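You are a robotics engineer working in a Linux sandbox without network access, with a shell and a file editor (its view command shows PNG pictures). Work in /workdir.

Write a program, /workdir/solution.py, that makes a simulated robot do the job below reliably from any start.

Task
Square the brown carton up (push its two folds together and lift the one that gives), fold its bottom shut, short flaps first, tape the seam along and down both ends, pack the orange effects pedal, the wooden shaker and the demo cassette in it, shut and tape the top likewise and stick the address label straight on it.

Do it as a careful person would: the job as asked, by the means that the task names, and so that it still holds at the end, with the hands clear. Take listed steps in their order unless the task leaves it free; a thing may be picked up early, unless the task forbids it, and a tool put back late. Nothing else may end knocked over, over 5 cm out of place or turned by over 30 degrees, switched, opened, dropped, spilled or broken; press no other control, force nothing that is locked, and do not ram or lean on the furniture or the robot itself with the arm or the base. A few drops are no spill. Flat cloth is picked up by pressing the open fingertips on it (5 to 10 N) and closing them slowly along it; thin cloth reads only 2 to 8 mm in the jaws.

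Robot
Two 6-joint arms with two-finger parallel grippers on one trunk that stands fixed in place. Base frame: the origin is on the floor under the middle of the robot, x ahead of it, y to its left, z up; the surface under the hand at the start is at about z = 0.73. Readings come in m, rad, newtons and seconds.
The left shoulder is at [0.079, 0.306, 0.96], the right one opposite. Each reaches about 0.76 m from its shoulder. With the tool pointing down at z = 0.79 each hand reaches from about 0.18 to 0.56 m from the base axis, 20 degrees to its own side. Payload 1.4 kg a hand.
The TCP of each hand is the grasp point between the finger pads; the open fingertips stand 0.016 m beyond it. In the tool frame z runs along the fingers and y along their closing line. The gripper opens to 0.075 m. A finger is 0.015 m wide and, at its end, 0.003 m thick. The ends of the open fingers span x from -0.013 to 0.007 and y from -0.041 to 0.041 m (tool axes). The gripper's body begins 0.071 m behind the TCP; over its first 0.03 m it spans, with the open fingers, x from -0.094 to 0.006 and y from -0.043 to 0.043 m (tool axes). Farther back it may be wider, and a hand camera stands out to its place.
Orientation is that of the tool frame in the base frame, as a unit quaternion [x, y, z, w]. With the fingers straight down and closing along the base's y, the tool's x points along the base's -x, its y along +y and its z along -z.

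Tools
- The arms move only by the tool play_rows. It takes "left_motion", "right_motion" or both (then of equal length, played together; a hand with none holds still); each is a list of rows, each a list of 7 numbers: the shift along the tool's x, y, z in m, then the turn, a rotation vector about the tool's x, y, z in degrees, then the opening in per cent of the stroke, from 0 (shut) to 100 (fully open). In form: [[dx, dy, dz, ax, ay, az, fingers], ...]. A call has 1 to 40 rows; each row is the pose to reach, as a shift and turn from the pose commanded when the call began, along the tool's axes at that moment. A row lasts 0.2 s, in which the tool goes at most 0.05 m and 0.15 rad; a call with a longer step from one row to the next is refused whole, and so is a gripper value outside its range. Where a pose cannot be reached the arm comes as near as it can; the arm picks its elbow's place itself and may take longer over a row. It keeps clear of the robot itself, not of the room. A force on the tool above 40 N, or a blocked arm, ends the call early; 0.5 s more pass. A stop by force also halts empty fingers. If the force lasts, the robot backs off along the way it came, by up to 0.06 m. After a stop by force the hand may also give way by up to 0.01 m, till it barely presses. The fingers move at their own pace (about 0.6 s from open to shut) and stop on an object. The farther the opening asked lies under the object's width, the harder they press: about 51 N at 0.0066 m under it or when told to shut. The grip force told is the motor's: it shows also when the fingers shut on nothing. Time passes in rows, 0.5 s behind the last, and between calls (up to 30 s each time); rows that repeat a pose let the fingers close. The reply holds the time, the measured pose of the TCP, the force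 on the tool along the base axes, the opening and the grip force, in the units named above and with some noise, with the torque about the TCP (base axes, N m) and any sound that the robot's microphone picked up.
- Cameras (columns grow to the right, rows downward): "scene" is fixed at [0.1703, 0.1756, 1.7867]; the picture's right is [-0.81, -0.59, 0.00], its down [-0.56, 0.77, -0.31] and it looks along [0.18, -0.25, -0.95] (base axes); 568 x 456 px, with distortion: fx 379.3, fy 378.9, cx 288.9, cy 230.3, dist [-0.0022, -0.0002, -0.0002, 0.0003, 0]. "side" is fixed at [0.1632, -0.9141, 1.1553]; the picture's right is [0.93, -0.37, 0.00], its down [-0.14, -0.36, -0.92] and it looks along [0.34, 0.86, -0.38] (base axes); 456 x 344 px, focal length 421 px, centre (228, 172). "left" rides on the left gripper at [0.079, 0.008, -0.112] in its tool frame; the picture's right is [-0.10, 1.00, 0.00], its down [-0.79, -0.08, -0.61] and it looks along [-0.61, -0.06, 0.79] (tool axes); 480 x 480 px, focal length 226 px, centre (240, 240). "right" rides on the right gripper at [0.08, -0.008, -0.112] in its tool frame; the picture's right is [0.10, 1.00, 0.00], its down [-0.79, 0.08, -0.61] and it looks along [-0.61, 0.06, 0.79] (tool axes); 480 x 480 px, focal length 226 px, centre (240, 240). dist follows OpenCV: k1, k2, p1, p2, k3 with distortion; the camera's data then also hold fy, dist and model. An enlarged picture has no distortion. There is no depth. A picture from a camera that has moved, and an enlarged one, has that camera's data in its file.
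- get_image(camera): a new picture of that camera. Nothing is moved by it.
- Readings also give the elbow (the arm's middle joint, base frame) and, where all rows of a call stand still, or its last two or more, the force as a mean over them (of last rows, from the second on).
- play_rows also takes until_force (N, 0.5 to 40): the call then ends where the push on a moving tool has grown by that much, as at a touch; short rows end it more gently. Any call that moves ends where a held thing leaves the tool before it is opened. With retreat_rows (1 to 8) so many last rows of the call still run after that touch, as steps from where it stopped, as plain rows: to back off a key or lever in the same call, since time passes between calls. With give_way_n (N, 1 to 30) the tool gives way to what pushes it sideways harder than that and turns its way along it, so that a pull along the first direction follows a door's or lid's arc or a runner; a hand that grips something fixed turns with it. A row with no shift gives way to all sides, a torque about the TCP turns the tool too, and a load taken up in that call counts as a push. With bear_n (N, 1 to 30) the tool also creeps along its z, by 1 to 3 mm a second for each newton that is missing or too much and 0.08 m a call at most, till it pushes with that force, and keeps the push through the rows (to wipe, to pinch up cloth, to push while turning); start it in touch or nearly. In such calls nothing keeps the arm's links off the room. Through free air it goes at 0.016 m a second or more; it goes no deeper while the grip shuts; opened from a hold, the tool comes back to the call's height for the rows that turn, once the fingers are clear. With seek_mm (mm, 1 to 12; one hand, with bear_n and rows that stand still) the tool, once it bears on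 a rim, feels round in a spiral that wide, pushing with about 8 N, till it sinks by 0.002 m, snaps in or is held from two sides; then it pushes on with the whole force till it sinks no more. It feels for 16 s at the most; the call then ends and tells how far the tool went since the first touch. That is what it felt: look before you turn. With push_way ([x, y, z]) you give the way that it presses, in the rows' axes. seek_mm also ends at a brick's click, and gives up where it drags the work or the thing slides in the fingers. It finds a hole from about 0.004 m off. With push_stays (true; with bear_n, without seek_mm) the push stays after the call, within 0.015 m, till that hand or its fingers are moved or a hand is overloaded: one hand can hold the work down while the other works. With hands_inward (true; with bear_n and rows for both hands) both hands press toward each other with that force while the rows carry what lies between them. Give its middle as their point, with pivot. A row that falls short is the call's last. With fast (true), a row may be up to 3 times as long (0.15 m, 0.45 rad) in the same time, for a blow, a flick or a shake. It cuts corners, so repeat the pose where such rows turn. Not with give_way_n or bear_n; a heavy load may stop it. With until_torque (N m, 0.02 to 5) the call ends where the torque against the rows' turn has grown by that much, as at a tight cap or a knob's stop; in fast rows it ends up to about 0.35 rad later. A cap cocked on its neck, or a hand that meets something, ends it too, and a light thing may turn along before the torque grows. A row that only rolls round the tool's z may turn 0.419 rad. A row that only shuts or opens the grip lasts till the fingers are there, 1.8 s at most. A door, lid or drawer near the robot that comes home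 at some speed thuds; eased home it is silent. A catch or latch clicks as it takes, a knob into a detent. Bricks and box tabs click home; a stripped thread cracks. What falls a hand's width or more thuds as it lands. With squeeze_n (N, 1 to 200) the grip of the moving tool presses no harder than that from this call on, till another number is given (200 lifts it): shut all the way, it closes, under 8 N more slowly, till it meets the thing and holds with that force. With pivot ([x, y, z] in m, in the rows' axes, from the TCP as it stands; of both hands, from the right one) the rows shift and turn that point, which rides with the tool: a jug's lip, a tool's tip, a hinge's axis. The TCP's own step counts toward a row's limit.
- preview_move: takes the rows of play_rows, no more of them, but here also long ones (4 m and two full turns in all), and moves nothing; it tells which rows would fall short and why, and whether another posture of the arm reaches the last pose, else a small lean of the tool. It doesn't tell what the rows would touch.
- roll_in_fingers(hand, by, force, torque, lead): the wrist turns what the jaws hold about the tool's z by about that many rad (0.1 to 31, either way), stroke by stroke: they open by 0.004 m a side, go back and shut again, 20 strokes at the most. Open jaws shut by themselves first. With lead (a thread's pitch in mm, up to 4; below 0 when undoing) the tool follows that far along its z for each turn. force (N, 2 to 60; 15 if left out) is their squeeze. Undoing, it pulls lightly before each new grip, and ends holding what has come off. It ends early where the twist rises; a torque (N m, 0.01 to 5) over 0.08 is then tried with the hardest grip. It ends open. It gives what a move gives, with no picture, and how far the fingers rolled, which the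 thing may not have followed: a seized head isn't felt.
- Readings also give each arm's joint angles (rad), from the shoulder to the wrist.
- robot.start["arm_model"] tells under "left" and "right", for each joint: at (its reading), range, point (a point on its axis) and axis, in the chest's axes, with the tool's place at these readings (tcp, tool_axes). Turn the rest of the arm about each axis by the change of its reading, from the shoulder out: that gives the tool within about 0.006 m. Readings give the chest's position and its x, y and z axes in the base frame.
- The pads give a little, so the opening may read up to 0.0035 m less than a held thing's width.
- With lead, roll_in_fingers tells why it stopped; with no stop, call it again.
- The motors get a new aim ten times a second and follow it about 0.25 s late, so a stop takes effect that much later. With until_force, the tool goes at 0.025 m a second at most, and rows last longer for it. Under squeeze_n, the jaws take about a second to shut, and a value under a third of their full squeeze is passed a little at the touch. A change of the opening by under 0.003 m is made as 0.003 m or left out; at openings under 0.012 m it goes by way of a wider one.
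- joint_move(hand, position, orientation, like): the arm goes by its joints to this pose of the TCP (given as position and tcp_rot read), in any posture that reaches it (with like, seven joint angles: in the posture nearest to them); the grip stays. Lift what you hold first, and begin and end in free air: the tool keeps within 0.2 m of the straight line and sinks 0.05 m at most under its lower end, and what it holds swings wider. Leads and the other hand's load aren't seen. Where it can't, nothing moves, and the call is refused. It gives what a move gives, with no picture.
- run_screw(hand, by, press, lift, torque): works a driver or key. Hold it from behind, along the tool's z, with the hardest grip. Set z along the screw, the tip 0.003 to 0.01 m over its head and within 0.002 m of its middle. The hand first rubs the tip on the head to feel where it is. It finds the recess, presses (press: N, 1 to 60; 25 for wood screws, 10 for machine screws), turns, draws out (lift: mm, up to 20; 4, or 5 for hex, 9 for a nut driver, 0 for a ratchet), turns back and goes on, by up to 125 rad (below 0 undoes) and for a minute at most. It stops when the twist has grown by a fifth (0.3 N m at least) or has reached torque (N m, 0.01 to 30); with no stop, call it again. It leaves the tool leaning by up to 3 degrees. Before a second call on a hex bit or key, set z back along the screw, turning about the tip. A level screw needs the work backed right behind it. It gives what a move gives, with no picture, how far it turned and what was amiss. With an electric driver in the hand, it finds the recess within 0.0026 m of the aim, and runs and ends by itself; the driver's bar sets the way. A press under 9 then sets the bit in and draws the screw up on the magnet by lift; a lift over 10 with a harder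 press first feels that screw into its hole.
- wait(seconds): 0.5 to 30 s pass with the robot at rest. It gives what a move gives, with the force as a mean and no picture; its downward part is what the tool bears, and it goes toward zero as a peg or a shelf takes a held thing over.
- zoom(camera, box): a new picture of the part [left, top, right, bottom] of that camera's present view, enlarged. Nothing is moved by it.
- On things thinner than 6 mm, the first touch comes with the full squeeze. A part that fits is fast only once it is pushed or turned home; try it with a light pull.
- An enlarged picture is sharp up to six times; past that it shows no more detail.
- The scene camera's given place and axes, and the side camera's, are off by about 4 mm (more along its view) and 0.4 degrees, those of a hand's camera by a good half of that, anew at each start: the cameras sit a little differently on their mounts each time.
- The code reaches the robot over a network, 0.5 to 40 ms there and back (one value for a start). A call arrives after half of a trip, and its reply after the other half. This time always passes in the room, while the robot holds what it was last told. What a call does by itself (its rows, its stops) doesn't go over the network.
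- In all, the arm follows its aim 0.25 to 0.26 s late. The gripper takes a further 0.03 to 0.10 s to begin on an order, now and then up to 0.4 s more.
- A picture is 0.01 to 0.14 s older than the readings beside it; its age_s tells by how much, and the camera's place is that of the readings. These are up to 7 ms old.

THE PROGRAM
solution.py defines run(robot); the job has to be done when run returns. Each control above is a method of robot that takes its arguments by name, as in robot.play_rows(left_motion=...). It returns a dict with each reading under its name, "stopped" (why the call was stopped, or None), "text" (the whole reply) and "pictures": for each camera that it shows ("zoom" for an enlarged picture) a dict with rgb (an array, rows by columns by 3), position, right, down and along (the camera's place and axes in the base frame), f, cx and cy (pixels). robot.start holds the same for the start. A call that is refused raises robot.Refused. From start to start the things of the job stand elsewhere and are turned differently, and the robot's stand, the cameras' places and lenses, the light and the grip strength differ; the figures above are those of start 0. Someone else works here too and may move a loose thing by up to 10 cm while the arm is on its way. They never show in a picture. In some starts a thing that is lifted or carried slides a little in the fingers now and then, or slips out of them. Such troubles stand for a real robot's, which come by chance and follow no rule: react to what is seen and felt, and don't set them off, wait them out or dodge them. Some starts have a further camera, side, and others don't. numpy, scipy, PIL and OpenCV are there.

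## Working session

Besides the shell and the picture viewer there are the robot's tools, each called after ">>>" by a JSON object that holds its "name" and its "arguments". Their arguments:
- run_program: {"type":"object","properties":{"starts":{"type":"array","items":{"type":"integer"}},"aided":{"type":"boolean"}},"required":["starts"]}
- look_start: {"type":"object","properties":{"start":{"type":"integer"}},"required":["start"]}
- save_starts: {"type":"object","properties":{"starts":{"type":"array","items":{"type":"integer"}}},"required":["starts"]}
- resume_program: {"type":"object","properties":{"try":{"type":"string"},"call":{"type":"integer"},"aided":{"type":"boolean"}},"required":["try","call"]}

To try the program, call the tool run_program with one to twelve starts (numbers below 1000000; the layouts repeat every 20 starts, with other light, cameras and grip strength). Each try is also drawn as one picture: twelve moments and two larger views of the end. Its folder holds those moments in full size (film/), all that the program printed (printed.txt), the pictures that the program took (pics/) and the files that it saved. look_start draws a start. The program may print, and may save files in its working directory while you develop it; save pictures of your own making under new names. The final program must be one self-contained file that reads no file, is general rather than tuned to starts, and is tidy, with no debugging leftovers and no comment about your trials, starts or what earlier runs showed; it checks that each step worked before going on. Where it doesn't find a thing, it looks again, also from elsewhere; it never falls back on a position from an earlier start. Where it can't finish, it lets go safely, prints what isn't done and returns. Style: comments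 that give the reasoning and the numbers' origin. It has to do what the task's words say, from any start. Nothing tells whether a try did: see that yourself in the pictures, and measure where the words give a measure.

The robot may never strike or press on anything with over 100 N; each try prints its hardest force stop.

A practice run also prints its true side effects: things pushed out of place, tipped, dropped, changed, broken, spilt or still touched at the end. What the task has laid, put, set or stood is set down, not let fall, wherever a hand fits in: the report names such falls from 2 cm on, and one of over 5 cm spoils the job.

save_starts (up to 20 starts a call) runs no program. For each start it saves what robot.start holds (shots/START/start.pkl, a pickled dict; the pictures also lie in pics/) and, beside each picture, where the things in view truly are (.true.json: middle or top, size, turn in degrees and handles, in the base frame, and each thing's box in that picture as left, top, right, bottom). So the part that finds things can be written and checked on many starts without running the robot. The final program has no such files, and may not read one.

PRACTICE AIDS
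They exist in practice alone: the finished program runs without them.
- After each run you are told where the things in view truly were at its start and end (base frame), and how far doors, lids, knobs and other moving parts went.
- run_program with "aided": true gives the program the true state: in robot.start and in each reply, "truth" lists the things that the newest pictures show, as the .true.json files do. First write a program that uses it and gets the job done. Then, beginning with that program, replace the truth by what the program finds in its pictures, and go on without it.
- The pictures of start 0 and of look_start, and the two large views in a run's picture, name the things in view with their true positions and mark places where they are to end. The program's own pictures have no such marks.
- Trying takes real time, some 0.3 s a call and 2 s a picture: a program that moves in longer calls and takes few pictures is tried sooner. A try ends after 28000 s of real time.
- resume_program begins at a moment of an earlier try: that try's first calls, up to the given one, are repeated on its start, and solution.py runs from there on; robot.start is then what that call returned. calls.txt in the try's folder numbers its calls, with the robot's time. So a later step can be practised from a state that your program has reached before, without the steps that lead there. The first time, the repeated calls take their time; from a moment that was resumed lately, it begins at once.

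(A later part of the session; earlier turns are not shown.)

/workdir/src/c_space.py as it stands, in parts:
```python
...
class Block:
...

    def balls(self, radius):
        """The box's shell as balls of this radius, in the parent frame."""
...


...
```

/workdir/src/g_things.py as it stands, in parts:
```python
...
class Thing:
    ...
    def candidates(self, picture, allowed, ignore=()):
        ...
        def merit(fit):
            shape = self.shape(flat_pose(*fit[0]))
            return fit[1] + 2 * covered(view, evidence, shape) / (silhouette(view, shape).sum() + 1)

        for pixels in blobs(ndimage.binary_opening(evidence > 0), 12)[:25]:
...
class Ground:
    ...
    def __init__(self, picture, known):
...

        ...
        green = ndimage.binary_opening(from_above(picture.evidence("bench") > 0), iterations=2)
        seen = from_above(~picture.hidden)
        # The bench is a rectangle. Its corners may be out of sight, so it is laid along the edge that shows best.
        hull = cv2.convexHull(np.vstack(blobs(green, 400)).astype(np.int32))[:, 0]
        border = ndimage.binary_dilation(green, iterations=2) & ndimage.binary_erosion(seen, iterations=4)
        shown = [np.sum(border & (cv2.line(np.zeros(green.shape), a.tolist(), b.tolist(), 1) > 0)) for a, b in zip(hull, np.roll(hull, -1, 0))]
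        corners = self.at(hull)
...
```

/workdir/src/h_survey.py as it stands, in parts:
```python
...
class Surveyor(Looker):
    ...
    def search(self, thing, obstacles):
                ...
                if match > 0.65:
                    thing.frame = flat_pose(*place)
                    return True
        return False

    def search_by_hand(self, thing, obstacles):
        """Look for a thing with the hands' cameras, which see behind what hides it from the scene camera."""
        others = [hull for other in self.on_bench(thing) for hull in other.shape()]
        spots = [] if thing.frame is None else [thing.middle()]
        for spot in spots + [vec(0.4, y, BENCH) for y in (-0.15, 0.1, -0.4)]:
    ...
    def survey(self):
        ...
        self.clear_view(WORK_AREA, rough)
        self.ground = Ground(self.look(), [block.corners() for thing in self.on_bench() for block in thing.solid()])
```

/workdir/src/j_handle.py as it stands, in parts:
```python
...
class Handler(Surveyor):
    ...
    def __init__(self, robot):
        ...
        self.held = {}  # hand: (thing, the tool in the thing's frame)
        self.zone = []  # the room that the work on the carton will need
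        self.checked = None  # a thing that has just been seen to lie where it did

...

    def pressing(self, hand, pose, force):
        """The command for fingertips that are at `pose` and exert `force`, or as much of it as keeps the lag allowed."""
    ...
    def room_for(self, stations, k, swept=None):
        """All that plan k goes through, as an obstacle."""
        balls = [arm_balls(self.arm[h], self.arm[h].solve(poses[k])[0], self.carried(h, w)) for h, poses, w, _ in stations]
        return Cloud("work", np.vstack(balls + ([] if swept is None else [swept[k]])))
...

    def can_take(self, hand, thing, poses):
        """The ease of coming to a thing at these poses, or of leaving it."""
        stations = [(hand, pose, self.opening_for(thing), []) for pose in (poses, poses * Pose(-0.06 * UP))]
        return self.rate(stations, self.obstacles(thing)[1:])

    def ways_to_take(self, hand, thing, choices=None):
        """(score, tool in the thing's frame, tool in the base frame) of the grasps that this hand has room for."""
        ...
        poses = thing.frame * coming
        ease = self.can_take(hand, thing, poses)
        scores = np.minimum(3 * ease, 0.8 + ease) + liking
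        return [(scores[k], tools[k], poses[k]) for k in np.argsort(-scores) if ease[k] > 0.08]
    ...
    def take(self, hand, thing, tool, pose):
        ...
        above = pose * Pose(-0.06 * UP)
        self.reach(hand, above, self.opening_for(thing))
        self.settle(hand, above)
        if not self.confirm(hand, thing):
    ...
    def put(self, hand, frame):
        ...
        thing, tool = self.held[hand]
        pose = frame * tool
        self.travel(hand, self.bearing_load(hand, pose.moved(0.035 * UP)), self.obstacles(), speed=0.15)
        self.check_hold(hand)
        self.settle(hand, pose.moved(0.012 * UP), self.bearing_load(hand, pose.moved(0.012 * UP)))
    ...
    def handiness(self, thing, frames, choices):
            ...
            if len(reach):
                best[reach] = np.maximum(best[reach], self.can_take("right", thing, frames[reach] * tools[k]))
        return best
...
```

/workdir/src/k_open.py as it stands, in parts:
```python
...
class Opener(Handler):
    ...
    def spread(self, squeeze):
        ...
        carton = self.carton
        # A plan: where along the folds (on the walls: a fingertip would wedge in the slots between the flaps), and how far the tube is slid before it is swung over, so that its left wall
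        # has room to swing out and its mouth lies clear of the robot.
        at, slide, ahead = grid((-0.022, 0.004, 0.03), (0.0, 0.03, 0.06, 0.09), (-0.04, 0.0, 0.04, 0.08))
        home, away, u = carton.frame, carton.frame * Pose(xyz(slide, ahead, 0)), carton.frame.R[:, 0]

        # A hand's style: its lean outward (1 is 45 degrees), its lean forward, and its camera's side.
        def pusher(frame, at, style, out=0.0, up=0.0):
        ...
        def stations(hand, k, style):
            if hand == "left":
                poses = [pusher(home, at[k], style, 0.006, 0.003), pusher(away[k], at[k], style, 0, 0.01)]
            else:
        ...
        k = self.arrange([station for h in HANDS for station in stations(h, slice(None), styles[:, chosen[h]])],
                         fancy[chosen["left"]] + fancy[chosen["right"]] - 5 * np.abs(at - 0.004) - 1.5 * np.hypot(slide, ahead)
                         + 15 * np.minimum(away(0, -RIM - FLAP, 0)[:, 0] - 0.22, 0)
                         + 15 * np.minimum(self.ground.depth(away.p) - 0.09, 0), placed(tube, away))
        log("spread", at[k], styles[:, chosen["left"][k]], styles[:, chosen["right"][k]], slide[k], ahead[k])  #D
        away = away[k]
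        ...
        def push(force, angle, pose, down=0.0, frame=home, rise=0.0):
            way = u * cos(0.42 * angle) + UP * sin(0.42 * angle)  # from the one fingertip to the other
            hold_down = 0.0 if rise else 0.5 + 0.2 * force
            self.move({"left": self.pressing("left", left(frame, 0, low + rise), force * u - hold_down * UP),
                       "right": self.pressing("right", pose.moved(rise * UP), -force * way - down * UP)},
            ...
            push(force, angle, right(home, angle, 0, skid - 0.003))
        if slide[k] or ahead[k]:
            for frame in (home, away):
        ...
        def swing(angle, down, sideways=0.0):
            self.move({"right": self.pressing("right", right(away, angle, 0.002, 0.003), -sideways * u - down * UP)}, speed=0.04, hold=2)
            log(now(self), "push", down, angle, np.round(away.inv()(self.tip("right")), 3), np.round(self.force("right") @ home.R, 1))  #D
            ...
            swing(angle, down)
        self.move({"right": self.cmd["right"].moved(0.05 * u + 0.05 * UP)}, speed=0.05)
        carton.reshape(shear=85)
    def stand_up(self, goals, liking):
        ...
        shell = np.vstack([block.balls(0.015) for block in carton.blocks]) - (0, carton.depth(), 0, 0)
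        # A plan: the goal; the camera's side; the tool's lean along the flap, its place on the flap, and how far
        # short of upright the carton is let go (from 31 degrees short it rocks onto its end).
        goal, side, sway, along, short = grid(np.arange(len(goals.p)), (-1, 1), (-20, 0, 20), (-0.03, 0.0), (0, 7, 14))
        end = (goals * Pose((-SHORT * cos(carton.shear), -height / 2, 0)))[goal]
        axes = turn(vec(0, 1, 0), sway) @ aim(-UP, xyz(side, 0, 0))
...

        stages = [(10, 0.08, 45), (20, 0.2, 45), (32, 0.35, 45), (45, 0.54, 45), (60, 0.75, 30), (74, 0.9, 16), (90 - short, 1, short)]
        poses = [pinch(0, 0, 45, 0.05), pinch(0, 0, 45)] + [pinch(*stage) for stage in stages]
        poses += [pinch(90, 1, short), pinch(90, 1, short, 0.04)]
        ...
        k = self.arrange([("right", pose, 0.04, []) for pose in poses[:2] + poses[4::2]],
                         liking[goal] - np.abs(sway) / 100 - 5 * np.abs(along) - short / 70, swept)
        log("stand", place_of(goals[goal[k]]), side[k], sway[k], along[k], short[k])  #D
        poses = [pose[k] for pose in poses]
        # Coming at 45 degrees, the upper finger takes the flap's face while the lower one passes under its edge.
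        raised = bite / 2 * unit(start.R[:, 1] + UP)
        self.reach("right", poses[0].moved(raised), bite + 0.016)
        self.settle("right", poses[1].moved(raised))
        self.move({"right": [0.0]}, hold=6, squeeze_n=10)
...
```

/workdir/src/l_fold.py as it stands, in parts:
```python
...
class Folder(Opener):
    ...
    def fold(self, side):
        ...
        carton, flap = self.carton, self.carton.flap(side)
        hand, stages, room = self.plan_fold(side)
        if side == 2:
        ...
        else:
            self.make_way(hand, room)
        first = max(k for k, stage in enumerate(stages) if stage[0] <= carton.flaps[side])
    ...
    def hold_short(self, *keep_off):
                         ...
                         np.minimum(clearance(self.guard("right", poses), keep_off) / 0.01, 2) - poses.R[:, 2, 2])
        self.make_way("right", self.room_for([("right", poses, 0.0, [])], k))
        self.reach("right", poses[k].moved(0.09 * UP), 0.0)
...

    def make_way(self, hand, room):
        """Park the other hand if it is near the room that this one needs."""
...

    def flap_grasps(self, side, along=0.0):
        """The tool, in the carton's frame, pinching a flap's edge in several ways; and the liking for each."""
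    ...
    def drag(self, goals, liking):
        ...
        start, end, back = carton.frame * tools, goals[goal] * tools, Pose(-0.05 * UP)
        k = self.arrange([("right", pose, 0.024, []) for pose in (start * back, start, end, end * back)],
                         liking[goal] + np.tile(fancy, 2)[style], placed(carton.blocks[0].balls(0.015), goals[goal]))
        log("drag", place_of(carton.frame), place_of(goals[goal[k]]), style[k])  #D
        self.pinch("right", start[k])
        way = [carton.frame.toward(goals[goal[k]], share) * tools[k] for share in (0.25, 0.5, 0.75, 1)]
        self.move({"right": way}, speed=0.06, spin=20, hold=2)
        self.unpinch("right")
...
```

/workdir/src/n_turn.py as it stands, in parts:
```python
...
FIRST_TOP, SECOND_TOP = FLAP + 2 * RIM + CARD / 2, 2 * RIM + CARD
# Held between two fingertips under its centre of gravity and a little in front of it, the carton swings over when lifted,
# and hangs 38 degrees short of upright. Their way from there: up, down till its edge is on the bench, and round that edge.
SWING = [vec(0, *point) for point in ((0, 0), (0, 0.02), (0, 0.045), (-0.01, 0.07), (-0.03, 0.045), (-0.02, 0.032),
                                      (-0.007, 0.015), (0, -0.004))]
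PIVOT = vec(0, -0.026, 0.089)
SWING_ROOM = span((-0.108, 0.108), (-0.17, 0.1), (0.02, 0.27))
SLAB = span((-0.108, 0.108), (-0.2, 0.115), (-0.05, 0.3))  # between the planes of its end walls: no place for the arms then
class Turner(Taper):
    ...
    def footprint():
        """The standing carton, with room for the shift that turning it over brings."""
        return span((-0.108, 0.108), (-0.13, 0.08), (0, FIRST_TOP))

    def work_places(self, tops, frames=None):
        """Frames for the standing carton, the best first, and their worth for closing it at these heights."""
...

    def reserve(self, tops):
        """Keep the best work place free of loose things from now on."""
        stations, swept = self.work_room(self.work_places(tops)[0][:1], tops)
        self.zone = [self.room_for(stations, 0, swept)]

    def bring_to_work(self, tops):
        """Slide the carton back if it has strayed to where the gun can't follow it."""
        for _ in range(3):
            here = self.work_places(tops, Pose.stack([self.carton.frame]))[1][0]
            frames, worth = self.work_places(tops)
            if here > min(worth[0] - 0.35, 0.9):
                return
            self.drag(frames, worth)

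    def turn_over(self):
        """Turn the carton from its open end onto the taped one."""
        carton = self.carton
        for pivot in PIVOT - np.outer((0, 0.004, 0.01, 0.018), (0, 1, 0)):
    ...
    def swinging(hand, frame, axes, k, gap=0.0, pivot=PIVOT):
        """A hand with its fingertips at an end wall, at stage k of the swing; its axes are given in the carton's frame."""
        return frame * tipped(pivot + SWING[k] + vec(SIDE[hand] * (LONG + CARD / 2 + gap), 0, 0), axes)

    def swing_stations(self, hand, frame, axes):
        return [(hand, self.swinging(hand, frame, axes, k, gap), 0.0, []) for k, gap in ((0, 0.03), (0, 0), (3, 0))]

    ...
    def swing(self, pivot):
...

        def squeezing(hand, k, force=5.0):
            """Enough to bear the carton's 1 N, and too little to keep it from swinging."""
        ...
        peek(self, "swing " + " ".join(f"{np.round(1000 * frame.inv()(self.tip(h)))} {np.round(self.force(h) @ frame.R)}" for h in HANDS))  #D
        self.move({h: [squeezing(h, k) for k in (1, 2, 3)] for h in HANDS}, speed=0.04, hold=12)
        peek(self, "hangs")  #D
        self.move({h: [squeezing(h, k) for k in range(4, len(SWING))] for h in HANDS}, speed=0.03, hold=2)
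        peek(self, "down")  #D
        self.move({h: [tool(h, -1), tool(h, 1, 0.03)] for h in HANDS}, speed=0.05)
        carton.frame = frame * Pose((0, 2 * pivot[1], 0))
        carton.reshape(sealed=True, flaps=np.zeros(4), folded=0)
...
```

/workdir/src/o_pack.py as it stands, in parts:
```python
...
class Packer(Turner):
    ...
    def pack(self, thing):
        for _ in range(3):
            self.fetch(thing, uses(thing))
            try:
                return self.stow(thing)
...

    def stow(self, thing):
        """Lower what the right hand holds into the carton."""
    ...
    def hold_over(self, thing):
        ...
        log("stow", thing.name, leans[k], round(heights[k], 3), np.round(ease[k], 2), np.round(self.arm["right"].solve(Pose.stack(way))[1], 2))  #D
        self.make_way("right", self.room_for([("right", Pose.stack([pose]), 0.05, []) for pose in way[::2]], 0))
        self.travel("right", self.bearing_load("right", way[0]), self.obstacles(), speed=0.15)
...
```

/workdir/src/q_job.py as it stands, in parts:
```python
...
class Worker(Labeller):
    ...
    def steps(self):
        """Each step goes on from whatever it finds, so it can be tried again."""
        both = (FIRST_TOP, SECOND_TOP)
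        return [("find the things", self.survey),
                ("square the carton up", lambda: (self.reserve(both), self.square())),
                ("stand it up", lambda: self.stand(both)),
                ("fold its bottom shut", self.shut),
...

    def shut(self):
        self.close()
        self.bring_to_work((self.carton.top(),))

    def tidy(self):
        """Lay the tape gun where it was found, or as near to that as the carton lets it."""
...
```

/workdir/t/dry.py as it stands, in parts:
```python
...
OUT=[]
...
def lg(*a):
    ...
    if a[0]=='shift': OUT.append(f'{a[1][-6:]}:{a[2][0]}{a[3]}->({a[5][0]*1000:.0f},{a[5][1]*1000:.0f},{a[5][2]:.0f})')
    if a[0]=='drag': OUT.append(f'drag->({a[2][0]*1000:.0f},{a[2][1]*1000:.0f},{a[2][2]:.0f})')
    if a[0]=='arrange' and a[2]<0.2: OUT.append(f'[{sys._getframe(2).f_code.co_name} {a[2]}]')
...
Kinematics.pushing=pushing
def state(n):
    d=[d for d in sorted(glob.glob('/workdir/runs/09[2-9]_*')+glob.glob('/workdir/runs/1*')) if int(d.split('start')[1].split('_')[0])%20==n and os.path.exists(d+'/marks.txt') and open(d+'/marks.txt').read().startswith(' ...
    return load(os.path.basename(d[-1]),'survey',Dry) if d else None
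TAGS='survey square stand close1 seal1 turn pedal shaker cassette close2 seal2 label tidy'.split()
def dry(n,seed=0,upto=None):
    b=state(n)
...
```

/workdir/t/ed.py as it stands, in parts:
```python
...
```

View /workdir/v/a.png

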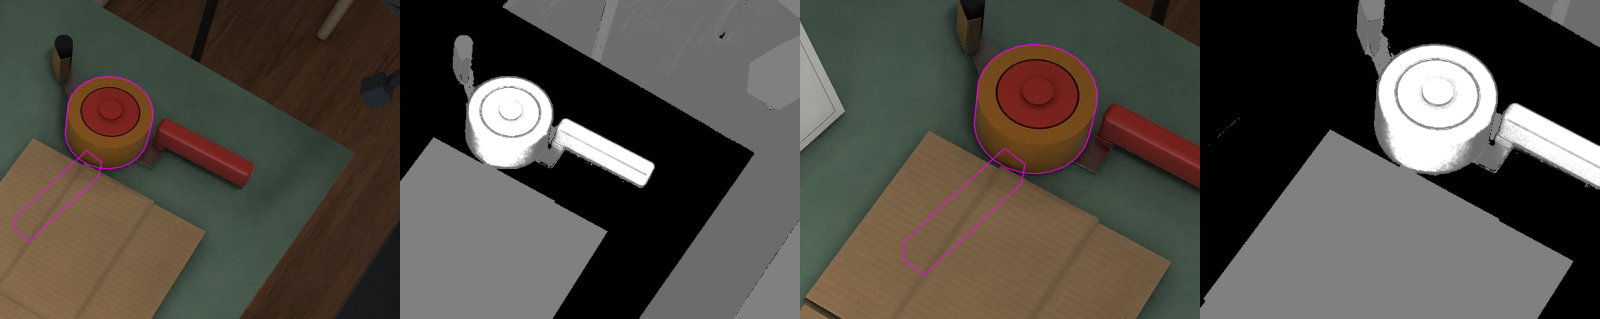

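```bash
cd /workdir/t && cat > /tmp/e2.py <<'EOF'
import sys; sys.path.insert(0,'/workdir/t')
from ed import sub
sub('g_things.py',("""            return fit[1] + 2 * covered(view, evidence, shape) / (silhouette(view, shape).sum() + 1)
""","""            on_another = any(cv2.pointPolygonTest(cv2.convexHull(np.float32(hull[:, :2])), part.mean(0)[:2].tolist(), False) > 0
                             for hull in ignore for part in shape)
            return fit[1] + 2 * covered(view, evidence, shape) / (silhouette(view, shape).sum() + 1) - 0.5 * on_another
"""))
EOF
python3 /tmp/e2.py; sed -i "s/^    k=sum.*/    k=max(i for i,x in enumerate(names) if int(x[:3])<=81)/; s/    print(n,names\[k\],out,flush=True)/    print(n,[o for o in out if o[1] is not None],end=' ',flush=True)/" fix.py; timeout 500 python3 fix.py
```

```text
3 [] 0 [] 4 [] 6 [] 5 [] 7 [] 9 [] 8 [('cassette', array([2., 3., 8.]))] 10 [] 12 [] 11 [] 13 [] 15 [] 14 [('tape gun', array([ 45., -30.,  90.]))] 16 [] 18 [('tape gun', array([-30., -49., 101.]))] 17 [] 19 [] multiprocessing.pool.RemoteTraceback: 
"""
Traceback (most recent call last):
  File "/workdir/t/fix.py", line 12, in job
    p=pic(b,run,names[k]); out=[]
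  File "/workdir/t/ckl.py", line 19, in pic
    d=glob.glob(f'/workdir/runs/{run}*')[0]; j=json.load(open(f'{d}/pics/{name}.json')); j['rgb']=np.array(Image.open(f'{d}/pics/{name}.png').convert('RGB'))
                                                         ~~~~^^^^^^^^^^^^^^^^^^^^^^^^^
FileNotFoundError: [Errno 2] No such file or directory: '/workdir/runs/094_start16/pics/077_scene.json'
"""

The above exception was the direct cause of the following exception:

Traceback (most recent call last):
  File "/workdir/t/fix.py", line 24, in <module>
    with Pool(2) as p: sheet(p.map(job,range(20)),5,320)
                             ~~~~~^^^^^^^^^^^^^^^
FileNotFoundError: [Errno 2] No such file or directory: '/workdir/runs/094_start16/pics/077_scene.json'
```

View /workdir/v/a.png

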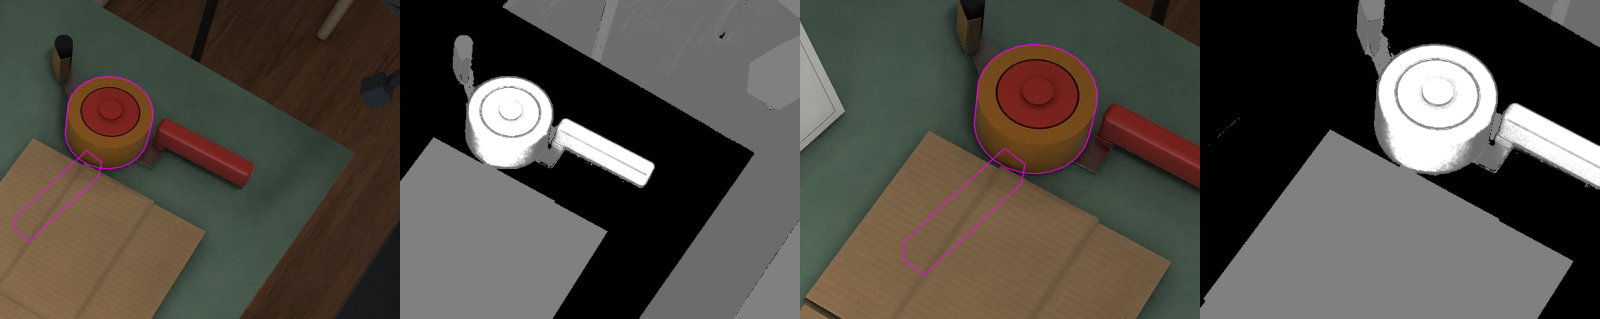

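```bash
cd /workdir/t && sed -i "s|d=glob.glob(f'/workdir/runs/{run}\*')\[0\];|d=sorted(glob.glob(f'/workdir/runs/{run}*'))[0];|" ckl.py && timeout 500 python3 fix.py >/dev/null && cp ../v/a.png ../v/b.png && cat > p16.py <<'EOF'
from dry import *
b=state(14); g=b.things['tape gun']
others=[h for o in list(b.things.values())[:3] for h in o.shape()]
ims=[]
for name in ('077_scene','066_zoom','067_zoom','068_zoom','069_zoom','070_zoom'):
    try: p=pic(b,'094_start14',name)
    except: continue
    ev=g.evidence(p,others); c=g.candidates(p,b.possible,others)
    for place,m in c[:3]: print(name,place,m,covered(p.view,ev,g.shape(flat_pose(*place)))/silhouette(p.view,g.shape(flat_pose(*place))).sum())
    if c: ims+=[drawn(p.view,g.shape(flat_pose(*c[0][0])))]
sheet(ims,4,400)
Image.fromarray(np.vstack([np.array(Image.open(f'/workdir/v/{k}.png')) for k in 'ba'])).save('/workdir/v/a.png')
EOF
python3 p16.py
```

```text
077_scene [ 0.4327 -0.5873 91.9743] 0.9445448075114589 0.7667597344581117
077_scene [  0.4524  -0.5734 129.5477] 0.960573673248291 0.7445104486102998
077_scene [ 0.3965 -0.578  31.8283] 0.9021426781205472 0.7660990116066685
068_zoom [ 0.3878 -0.5577  1.4588] 0.9747215509414673 0.7875540836408649
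068_zoom [ 0.3874 -0.5576  1.5682] 0.9753522276878357 0.7871365942364714
068_zoom [ 0.3874 -0.5577  1.3912] 0.9755253195762634 0.7865095816517328
069_zoom [ 0.3877 -0.5569  1.7965] 0.9740511775016785 0.7932407396995322
069_zoom [ 0.3877 -0.557   1.5797] 0.973630964756012 0.7923135221554375
069_zoom [ 0.3875 -0.5566  1.7422] 0.97517329454422 0.7896796691513077
```

View /workdir/v/a.png

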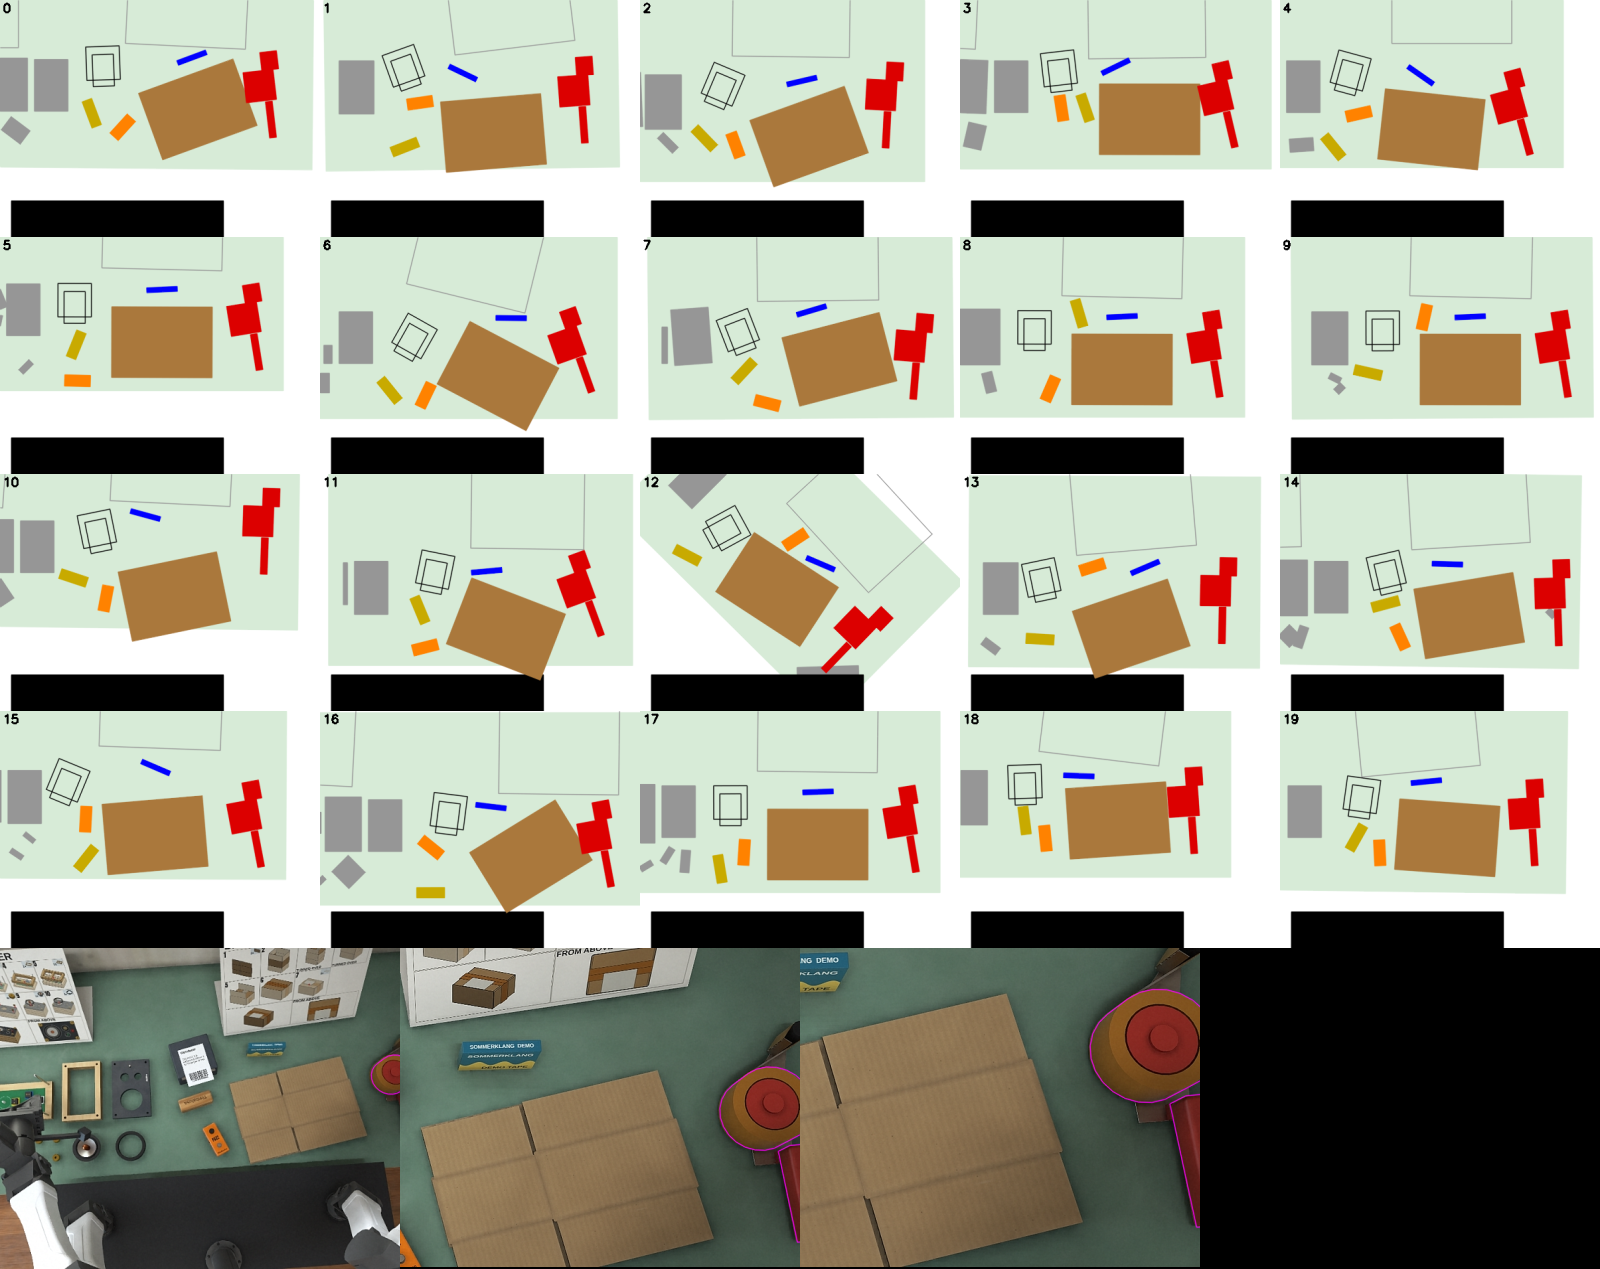

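```bash
cd /workdir/t && cat > /tmp/e2.py <<'EOF'
import sys; sys.path.insert(0,'/workdir/t')
from ed import sub
sub('g_things.py',("""        seen = from_above(~picture.hidden)
""","""        seen = ndimage.binary_erosion(from_above(~picture.hidden), iterations=4)
"""),("""        border = ndimage.binary_dilation(green, iterations=2) & ndimage.binary_erosion(seen, iterations=4)
""","""        border = ndimage.binary_dilation(green, iterations=2) & seen
"""))
sub('h_survey.py',("[block.corners() for thing in self.on_bench() for block in thing.solid()])","[np.vstack([block.corners() for block in thing.solid()]) for thing in self.on_bench()])"),
("""                    thing.frame = flat_pose(*place)
                    return True
        return False

    def search_by_hand""","""                    thing.frame = flat_pose(*place)
                    # With a whole part of it outside the picture, a thing might be turned any way.
                    view = self.expected("scene")
                    pixels = view.pixel(np.array([hull.mean(0) for hull in thing.shape()]))
                    return thing is self.carton or ((pixels > 0) & (pixels < view.size)).all()
        return False

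    def search_by_hand"""))
sub('n_turn.py',(("# Held between two fingertips","PIVOT = "),
'''# Held between two fingertips under its centre of gravity and a little in front of it, the carton swings over when lifted,
# and hangs 40 to 65 degrees short of upright. Their way from there (ahead, up, the left hand's roll): up, rolling to help
# it on; down till its edge is on the bench; and ahead, round that edge.
SWING = ((0, 0, 20), (0, 0.02, 20), (0, 0.045, 15), (-0.005, 0.065, 5), (-0.01, 0.065, -20),
         (-0.015, 0.04, -20), (0.005, 0.042, -20), (0.025, 0.038, -20), (0.035, 0.02, -20), (0.04, -0.004, -20))
'''),
("SWING_ROOM = span((-0.108, 0.108), (-0.17, 0.1), (0.02, 0.27))","SWING_ROOM = span((-0.108, 0.108), (-0.165, 0.105), (0.02, 0.27))"),
(('''        """The standing carton, with room''','''    def work_places'''),'''        return upright(2 * LONG + CARD, 2 * SHORT + 0.02, FIRST_TOP)

'''),
("""        return frame * tipped(pivot + SWING[k] + vec(SIDE[hand] * (LONG + CARD / 2 + gap), 0, 0), axes)
""","""        ahead, up, roll = SWING[k]
        return frame * tipped(pivot + vec(SIDE[hand] * (LONG + CARD / 2 + gap), ahead, up), axes @ turn(UP, roll * (hand == "left")))
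"""),
("for k, gap in ((0, 0.03), (0, 0), (3, 0))]","for k, gap in ((0, 0.03), (0, 0), (4, 0), (-1, 0.02))]"),
("def squeezing(hand, k, force=5.0):","def squeezing(hand, k, force=6.5):"),
("for k in (1, 2, 3)] for h in HANDS}, speed=0.04, hold=12)","for k in range(1, 5)] for h in HANDS}, speed=0.04, spin=20, hold=4)"),
("for k in range(4, len(SWING))]","for k in range(5, len(SWING))]"),
("[tool(h, -1), tool(h, 1, 0.03)]","[tool(h, -1), tool(h, -2, 0.03)]"),
("Pose((0, 2 * pivot[1], 0))","Pose((0, 2 * pivot[1] + SWING[-1][0], 0))"),
(("    def reserve(self, tops):","    def bring_to_work"),'''    def reserve(self, tops):
        """Keep the best work place free of loose things from now on."""
        frames = self.work_places(tops)[0][:1]
        stations, swept = self.work_room(frames, tops)
        self.zone = [self.room_for(stations, 0, swept)]
        self.site = [upright(2 * LONG + 0.03, 2 * SHORT + 0.03, FIRST_TOP).within(frames[0])]

    def prepare(self):
        """Choose the work place, and fetch out from behind it what no hand could take once the carton stands there."""
        self.reserve((FIRST_TOP, SECOND_TOP))
        for name in STOWAGE:
            thing = self.things[name]
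            tools, coming, _ = grasps(thing)
            if max(self.can_take(hand, thing, thing.frame * coming, self.site).max() for hand in HANDS) < 0.35:
                self.put_aside(thing, self.zone + [self.carton.solid()[0].grown(0.05)])

'''))
sub('c_space.py',("    def balls(self, radius):","""    def grown(self, margin):
        return Block(self.name, self.frame, 2 * (self.half + margin))

    def balls(self, radius):"""))
sub('j_handle.py',("        self.zone = []  # the room that the work on the carton will need\n","        self.zone, self.site = [], []  # the room that the work on the carton will need, and the carton standing there\n"),
("def can_take(self, hand, thing, poses):","def can_take(self, hand, thing, poses, more=()):"),
("return self.rate(stations, self.obstacles(thing)[1:])","return self.rate(stations, self.obstacles(thing)[1:] + list(more))"),
('self.can_take("right", thing, frames[reach] * tools[k]))','self.can_take("right", thing, frames[reach] * tools[k], self.site))'))
sub('q_job.py',("(self.reserve(both), self.square())","(self.prepare(), self.square())"),
("""        both = (FIRST_TOP, SECOND_TOP)
""",""),("self.stand(both)","self.stand((FIRST_TOP, SECOND_TOP))"))
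EOF
python3 /tmp/e2.py; sed -i 's/\[k.corners() for t in b.on_bench() for k in t.solid()\]/[np.vstack([k.corners() for k in t.solid()]) for t in b.on_bench()]/' fix.py; timeout 500 python3 fix.py >/dev/null
python3 - <<'EOF'
s=open('/workdir/t/dry.py').read()
i=s.index('def state(n):'); j=s.index('TAGS=')
s=s[:i]+'''def state(n):
    run,ground,things=pickle.load(open(f'/workdir/st/{n}.pkl','rb'))
    b=load(run,'survey',Dry); b.ground,b.things,b.carton=ground,things,things['carton']; return b
def why(b,hand,pose,opening,near):
    arm=b.arm[hand]; q,m=arm.solve(pose); balls=arm_balls(arm,q,b.carried(hand,opening))
    r={o.name:float(clearance(balls,[o])/0.03) for o in b.fixed()+b.trunk}; r['core']=float(clearance(placed(GUARD,pose),b.core)/0.03)
    r[f'joint{np.minimum(q-arm.low,arm.high-q).argmin()}']=float(m/0.35); r['near']=float(b.ease(hand,pose,[],[BENCH_TOP]+near,opening))+1e-6
    k=min(r,key=r.get); return f'{hand[0]}:{k}{r[k]:.2f}'
_arr=Handler.arrange
def arr(s,stations,liking,swept=None):
    worth,ease=s.judge(stations,swept); k=int((worth+liking).argmax())
    if ease[k]<0.15: OUT.append('{'+' '.join(why(s,h,p[k],w,n) for h,p,w,n in stations)+('' if swept is None else ' swept '+min(f'{clearance(swept[k],[o])/0.03+5:.2f}-5 {o.name}' for o in s.fixed()+s.trunk))+'}')
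    return _arr(s,stations,liking,swept)
Handler.arrange=arr
'''+s[j:]
open('/workdir/t/dry.py','w').write(s)
EOF
timeout 400 python3 dry.py 6 2 13 12 14 16 18 11
```

```text
6:0 BAD 9s |square ssette:r3.96->(560,-360,75) {l:label0.11 l:label0.34 r:core0.19 r:pedestal1.56 r:pedestal1.47 swept 4.91-5 label} [arr -0.49] FAILED spread spread arr arrange: there is no room for the hands @(387,-151,-118)
13:0 BAD 9s |square ssette:r3.3->(300,-580,15) FAILED arr arrange put_aside shift: the tape gun can't be moved @(272,-122,-71)
2:0 BAD 28s |square ssette:r3.01->(400,-540,-15)  pedal:l3.0->(280,220,60) pe gun:r2.78->(260,-480,-90) |stand {r:core0.23 r:core-0.11 r:pedestal1.14 r:joint50.82 r:joint50.58 r:joint30.37 swept 7.26-5 plate} [arr -0.11] FAILED stand_up stand_up arr arrange: there is no room for the hands @(346,-143,-70)
12:0 BAD 11s |square  pedal:r1.41->(400,-560,90) ssette:r2.62->(640,-180,45) FAILED arr arrange put_aside shift: the tape gun can't be moved @(478,-8,-123)
16:0 BAD 8s |square FAILED <lambda> prepare put_aside shift: the shaker can't be moved @(290,-271,-58)
   !! out of reach ['right'] -0.05
14:0 BAD 28s |square shaker:r2.39->(300,100,-15) ssette:r4.16->(560,-180,-60)  pedal:l3.89->(240,20,-15) pe gun:r3.98->(560,-540,-90) |stand {r:core-0.37 r:core-0.28 r:pedestal1.45 r:joint31.28 r:joint30.41 r:joint3-0.15 swept 6.34-5 label} [arr -0.37] FAILED stand_up stand_up arr arrange: there is no room for the hands @(346,-272,-80)
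11:0 BAD 18s |square ssette:r3.42->(300,120,0) {l:label0.12 l:label1.29 r:core0.59 r:joint31.28 r:pedestal1.47 swept 5.61-5 label} [arr 0.12] FAILED spread reach travel travel: no free way for the left arm @(322,-176,-111)
18:0 BAD 59s |square  pedal:l3.81->(340,160,-90) pe gun:r3.96->(620,-420,45) |stand @(440,-200,-58) |turn @(429,-205,-58) |shaker shaker:l3.73->(400,120,30) FAILED take reach travel travel: no free way for the right arm @(429,-205,-58)
```

```bash
cd /workdir/t && cat > /tmp/e2.py <<'EOF'
import sys; sys.path.insert(0,'/workdir/t')
from ed import sub
sub('n_turn.py',(("    def prepare(self):","    def bring_to_work"),""))
sub('q_job.py',("(self.prepare(), self.square())","(self.reserve((FIRST_TOP, SECOND_TOP)), self.square())"),
("""    def shut(self):
        self.close()
""","""    def shut(self):
        if self.carton.sealed and not self.carton.folded:
            self.bring_to_work((SECOND_TOP,))
        self.close()
"""))
sub('c_space.py',("""    def grown(self, margin):
        return Block(self.name, self.frame, 2 * (self.half + margin))

""",""))
sub('l_fold.py',(("    def make_way(self, hand, room):","    def flap_grasps"),""),
("""        k = self.arrange([("right", pose, 0.024, []) for pose in (start * back, start, end, end * back)],
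                         liking[goal] + np.tile(fancy, 2)[style], placed(carton.blocks[0].balls(0.015), goals[goal]))
""","""        ways = [Pose.stack([carton.frame.toward(frame, share) for frame in goals]) for share in (0.25, 0.5, 0.75, 1)]
        swept = np.concatenate([placed(carton.blocks[0].balls(0.02), way) for way in ways[1::2]], 1)
        k = self.arrange([("right", pose, 0.024, []) for pose in (start * back, start, end, end * back)],
                         liking[goal] + np.tile(fancy, 2)[style], swept[goal])
"""),
("""        way = [carton.frame.toward(goals[goal[k]], share) * tools[k] for share in (0.25, 0.5, 0.75, 1)]
        self.move({"right": way}, speed=0.06, spin=20, hold=2)""","""        self.move({"right": [way[goal[k]] * tools[k] for way in ways]}, speed=0.06, spin=20, hold=2)"""),
("""        self.pinch("right", start[k])
""","""        self.make_way("right", Pose.stack([start[k], end[k]]))
        self.pinch("right", start[k])
"""),
("hand, stages, room = self.plan_fold(side)","hand, stages, room = self.plan_fold(side)"),
("            self.make_way(hand, room)","            self.make_way(hand, Pose.stack([stage[1] for stage in stages]))"),
("""self.make_way("right", self.room_for([("right", poses, 0.0, [])], k))""","""self.make_way("right", poses[k])"""))
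sub('o_pack.py',("""self.make_way("right", self.room_for([("right", Pose.stack([pose]), 0.05, []) for pose in way[::2]], 0))""","""self.make_way("right", Pose.stack(way))"""),
("""            self.fetch(thing, uses(thing))
""","""            self.uncover(thing)
            self.fetch(thing, uses(thing))
"""),
("    def stow(self, thing):",'''    def uncover(self, thing):
        """Slide the carton aside if it keeps both hands from a thing, to where the right one can still pack it."""
        carton, ways = self.carton, [("right", uses(thing), 1.0)] + [(hand, grasps(thing), 0.0) for hand in HANDS]
        if any(score > 0 for hand, choices, _ in ways for score, *_ in self.ways_to_take(hand, thing, choices)):
            return
        frames = flat_pose(*grid(np.arange(0.28, 0.5, 0.02), np.arange(-0.46, 0.05, 0.03), np.arange(-110, -35, 10)))
        frames = frames[self.ground.depth(frames(self.footprint().corners()[::2] * 0.8)).min(-1) > 0]
        frames = frames[clearance(placed(carton.blocks[0].balls(0.025), frames), self.obstacles(carton)[1:] + self.trunk) > 0.01]
        stations = [("right", stowing(frames, STOWAGE[thing.name][0], height, lean), 0.03, []) for height, lean in ((STOW_TIP[2], STOW_LEAN), (0.26, -30))]
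        packable, best = self.rate(stations, self.obstacles(carton, thing)[1:]), -9.0
        for hand, choices, bonus in ways:
            for score, _, pose in self.ways_to_take(hand, thing, choices, carton)[:8]:
                balls = self.arm_at(hand, Pose.stack([pose, pose * Pose(-0.06 * UP)]), self.opening_for(thing))
                gap = clearance(placed(balls, frames.inv()), carton.blocks)
                best = np.maximum(best, np.minimum(score, gap / 0.02 - 0.3) + bonus * (gap > 0.015))
        worth = best + comfort(np.minimum(packable, 0.5)) + self.nearness(carton, frames) - carton.frame.gap(frames)[1] / 2
        order = np.argsort(-worth)[:24]
        log("uncover", np.round(worth[order[0]], 2), np.round(best[order[0]], 2), np.round(packable[order[0]], 2))  #D
        self.zone, self.site = [], []
        self.drag(frames[order], worth[order])

    def stow(self, thing):'''))
sub('j_handle.py',("""    def pressing(self, hand, pose, force):""",'''    def arm_at(self, hand, poses, opening=None):
        """The balls that an arm fills at one or more poses."""
        return arm_balls(self.arm[hand], self.arm[hand].solve(poses)[0], self.carried(hand, opening)).reshape(-1, 4)

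    def make_way(self, hand, poses):
        """Park the other hand if it is near the room that this one needs at these poses."""
        other, room = HANDS[hand == "left"], Cloud("work", self.arm_at(hand, poses, 0.075))
        if clearance(self.arm_at(other, self.pose(other)), [room]) < 0.06:
            self.park(other, self.obstacles() + [room])

    def pressing(self, hand, pose, force):'''),
("balls = [arm_balls(self.arm[h], self.arm[h].solve(poses[k])[0], self.carried(h, w)) for h, poses, w, _ in stations]","balls = [self.arm_at(hand, poses[k], opening) for hand, poses, opening, _ in stations]"),
("def can_take(self, hand, thing, poses, more=()):","def can_take(self, hand, thing, poses, obstacles=None):"),
("return self.rate(stations, self.obstacles(thing)[1:] + list(more))","return self.rate(stations, (obstacles or self.obstacles(thing))[1:])"),
('frames[reach] * tools[k], self.site))','frames[reach] * tools[k], self.obstacles(thing) + self.site))'),
("def ways_to_take(self, hand, thing, choices=None):","def ways_to_take(self, hand, thing, choices=None, *but):"),
("ease = self.can_take(hand, thing, poses)\n","ease = self.can_take(hand, thing, poses, self.obstacles(thing, *but))\n"),
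("""        self.reach(hand, above, self.opening_for(thing))
""","""        self.make_way(hand, pose)
        self.reach(hand, above, self.opening_for(thing))
"""),
("""        pose = frame * tool
        self.travel(""","""        pose = frame * tool
        self.make_way(hand, pose)
        self.travel("""))
sub('k_open.py',
(("        # A plan: where along the folds","        # A hand's style"),
'''        # A plan: where along the folds (on the walls: a fingertip would wedge in the slots between the flaps), and how far
        # the tube is slid and turned before it is swung over, so that its left wall has room and its mouth can be reached.
        at, slide, ahead, twist = grid((-0.022, 0.004, 0.03), (0.0, 0.03, 0.06, 0.09), (-0.04, 0.0, 0.04, 0.08), (-12, 0, 12, 24))
        home, away, u = carton.frame, carton.frame * Pose(xyz(slide, ahead, 0), turn(UP, twist)), carton.frame.R[:, 0]

'''),
("poses = [pusher(home, at[k], style, 0.006, 0.003), pusher(away[k], at[k], style, 0, 0.01)]","poses = [pusher(home, at[k], style, 0.005, up) for up in (0.003, 0.04)] + [pusher(away[k], at[k], style, 0, 0.01)]"),
("- 1.5 * np.hypot(slide, ahead)\n","- 1.5 * np.hypot(slide, ahead) - np.abs(twist) / 80\n"),
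("slide[k], ahead[k])  #D","slide[k], ahead[k], twist[k])  #D"),
("""            way = u * cos(0.42 * angle) + UP * sin(0.42 * angle)  # from the one fingertip to the other
""","""            way = frame.R @ (cos(0.42 * angle), 0, sin(0.42 * angle))  # from the one fingertip to the other
"""),
("force * u - hold_down * UP),","frame.R @ (force, 0, -hold_down)),"),
("        if slide[k] or ahead[k]:","        if slide[k] or ahead[k] or twist[k]:"),
("-sideways * u - down * UP)}","away.R @ (-sideways, 0, -down))}"),
("""self.cmd["right"].moved(0.05 * u + 0.05 * UP)""","""self.cmd["right"].moved(away.R @ (0.05, 0, 0.05))"""),
("""        goal, side, sway, along, short = grid(np.arange(len(goals.p)), (-1, 1), (-20, 0, 20), (-0.03, 0.0), (0, 7, 14))
""","""        goal, side, sway, along, first, short = grid(np.arange(len(goals.p)), (-1, 1), (-20, 0, 20), (-0.03, 0.0), (45, 34), (0, 7, 14))
"""),
("""its place on the flap, and how far
        # short of upright""","""its place on the flap and its first lean
        # forward; and how far short of upright"""),
("stages = [(10, 0.08, 45), (20, 0.2, 45),","stages = [(10, 0.08, first), (20, 0.2, 45),"),
("poses = [pinch(0, 0, 45, 0.05), pinch(0, 0, 45)] +","poses = [pinch(0, 0, first, 0.05), pinch(0, 0, first)] +"),
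("- short / 70, swept)","- short / 70 + (first - 45) / 30, swept)"),
("along[k], short[k])  #D","along[k], first[k], short[k])  #D"),
(("        # Coming at 45 degrees","        self.settle(\"right\", poses[1]"),'''        # Coming at a slant, the upper finger takes the flap's face while the lower one passes under its edge.
        gap = bite * cos(first[k]) / sin(first[k])
        raised = gap / 2 * start.R @ (0, cos(first[k]), sin(first[k]))
        self.reach("right", poses[0].moved(raised), gap + 0.016)
'''))
EOF
python3 /tmp/e2.py; grep -n "def gap" -A5 ../src/a_base.py; grep -n "def toward" -A5 ../src/a_base.py; grep -n "def inv" -A4 ../src/a_base.py;  sed -i "s/    if a\[0\]=='drag'/    if a[0]=='uncover': OUT.append(f'uncover{a[1]}\/{a[2]}\/{a[3]}')\n    if a[0]=='spread': OUT.append(f'spread{a[4]},{a[5]},{a[6]}')\n    if a[0]=='drag'/" dry.py; timeout 570 python3 dry.py 6 2 13 12 14 16 18 11 8 19
```

```text
112:    def gap(self, other):
113-        """Distance (m) and angle (rad) to another pose."""
114-        return np.linalg.norm(other.p - self.p), np.linalg.norm(rotvec(other.R @ self.R.T))
115-
116-
117-def flat_pose(x, y, degrees):
108:    def toward(self, other, share):
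109-        part = Rotation.from_rotvec(share * rotvec(other.R @ self.R.T)).as_matrix()
110-        return Pose(self.p + share * (other.p - self.p), part @ self.R)
111-
112-    def gap(self, other):
113-        """Distance (m) and angle (rad) to another pose."""
96:    def inv(self):
97-        back = self.R.swapaxes(-1, -2)
98-        return Pose(-(back @ self.p[..., None])[..., 0], back)
99-
100-    def moved(self, shift):
6:0 BAD 13s |square {l:label0.04 l:label0.78 l:label0.31 r:core0.19 r:pedestal1.56 r:pedestal1.47 swept 4.91-5 label} [arr -0.44] FAILED spread spread arr arrange: there is no room for the hands @(387,-151,-118)
2:0 BAD 77s |square  pedal:l3.0->(280,220,60) pe gun:r3.26->(260,-480,-90) spread0.03,0.0,0 |stand [arr 0.19] @(420,-240,-58) |close1 [arr 0.16] |turn @(409,-245,-58) |pedal FAILED stow hold_over travel travel: no free way for the right arm @(409,-245,-58)
12:0 BAD 15s |square  pedal:r1.41->(400,-560,90) ssette:r3.93->(420,-380,75) FAILED arr arrange put_aside shift: the tape gun can't be moved @(478,-8,-123)
13:0 ok 83s |square ssette:r3.53->(260,-440,15) pe gun:r4.25->(360,-580,15) spread0.09,0.04,0 |stand @(380,-240,-66) |turn drag->(420,-220,-58) @(420,-220,-58) |tidy pe gun:r3.0->(396,-504,-1)
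   !! out of reach ['right'] -0.43
   !! out of reach ['right'] -0.37
16:0 BAD 78s |square ssette:r4.4->(540,-180,-75) pe gun:r2.4->(360,-660,-45) spread0.09,0.0,0 |stand @(380,-260,-66) |seal1 pe gun:r3.94->(340,-660,15) |turn drag->(420,-260,-58) @(420,-260,-58) |shaker FAILED dry <lambda> pack uncover: 'float' object is not subscriptable @(420,-260,-58)
14:0 ok 88s |square  pedal:l3.89->(260,60,-15) pe gun:r3.98->(560,-540,-90) spread0.09,0.04,0 |stand @(380,-220,-66) |turn drag->(400,-240,-62) @(400,-240,-62) |shaker shaker:r1.91->(280,40,-30) |cassette ssette:r1.75->(300,-40,30) |tidy pe gun:r2.7->(388,-557,2)
11:0 BAD 22s |square {l:label0.12 l:label0.95 l:core0.53 r:core0.59 r:joint30.27 r:joint31.45 swept 5.81-5 label} [arr 0.12] ssette:r3.42->(300,120,-15) spread0.09,0.08,24 FAILED spread reach travel travel: no free way for the left arm @(322,-176,-111)
18:0 ok 77s |square  pedal:l3.81->(340,160,-90) pe gun:r3.96->(620,-420,45) spread0.03,-0.04,0 |stand @(440,-200,-58) |turn @(429,-205,-58) |shaker shaker:l3.73->(400,120,30) |cassette ssette:r2.67->(380,60,-30) |tidy pe gun:r2.65->(492,-391,4)
8:0 ok 91s |square  pedal:l4.42->(280,100,90) spread0.06,0.0,0 |stand @(400,-200,-62) |seal1 pe gun:r3.8->(380,-480,30) |turn drag->(420,-200,-58) @(420,-200,-58) |shaker shaker:l2.43->(540,-20,0) |cassette uncover-2.39/2.55/1.0 drag->(360,-220,-60) |close2 drag->(440,-200,-54) |tidy pe gun:r3.0->(426,-469,9)
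19:0 ok 92s |square  pedal:l4.0->(300,80,-90) spread0.06,0.0,0 |stand @(440,-200,-54) |close1 [arr 0.16] |seal1 pe gun:r3.96->(460,-460,45) |turn drag->(440,-180,-50) @(440,-180,-50) |shaker shaker:l3.6->(280,160,60) |cassette uncover-4.63/2.15/1.0 drag->(400,-220,-50) |close2 drag->(460,-160,-46) [arr 0.16] |tidy pe gun:r3.0->(448,-466,4)
```

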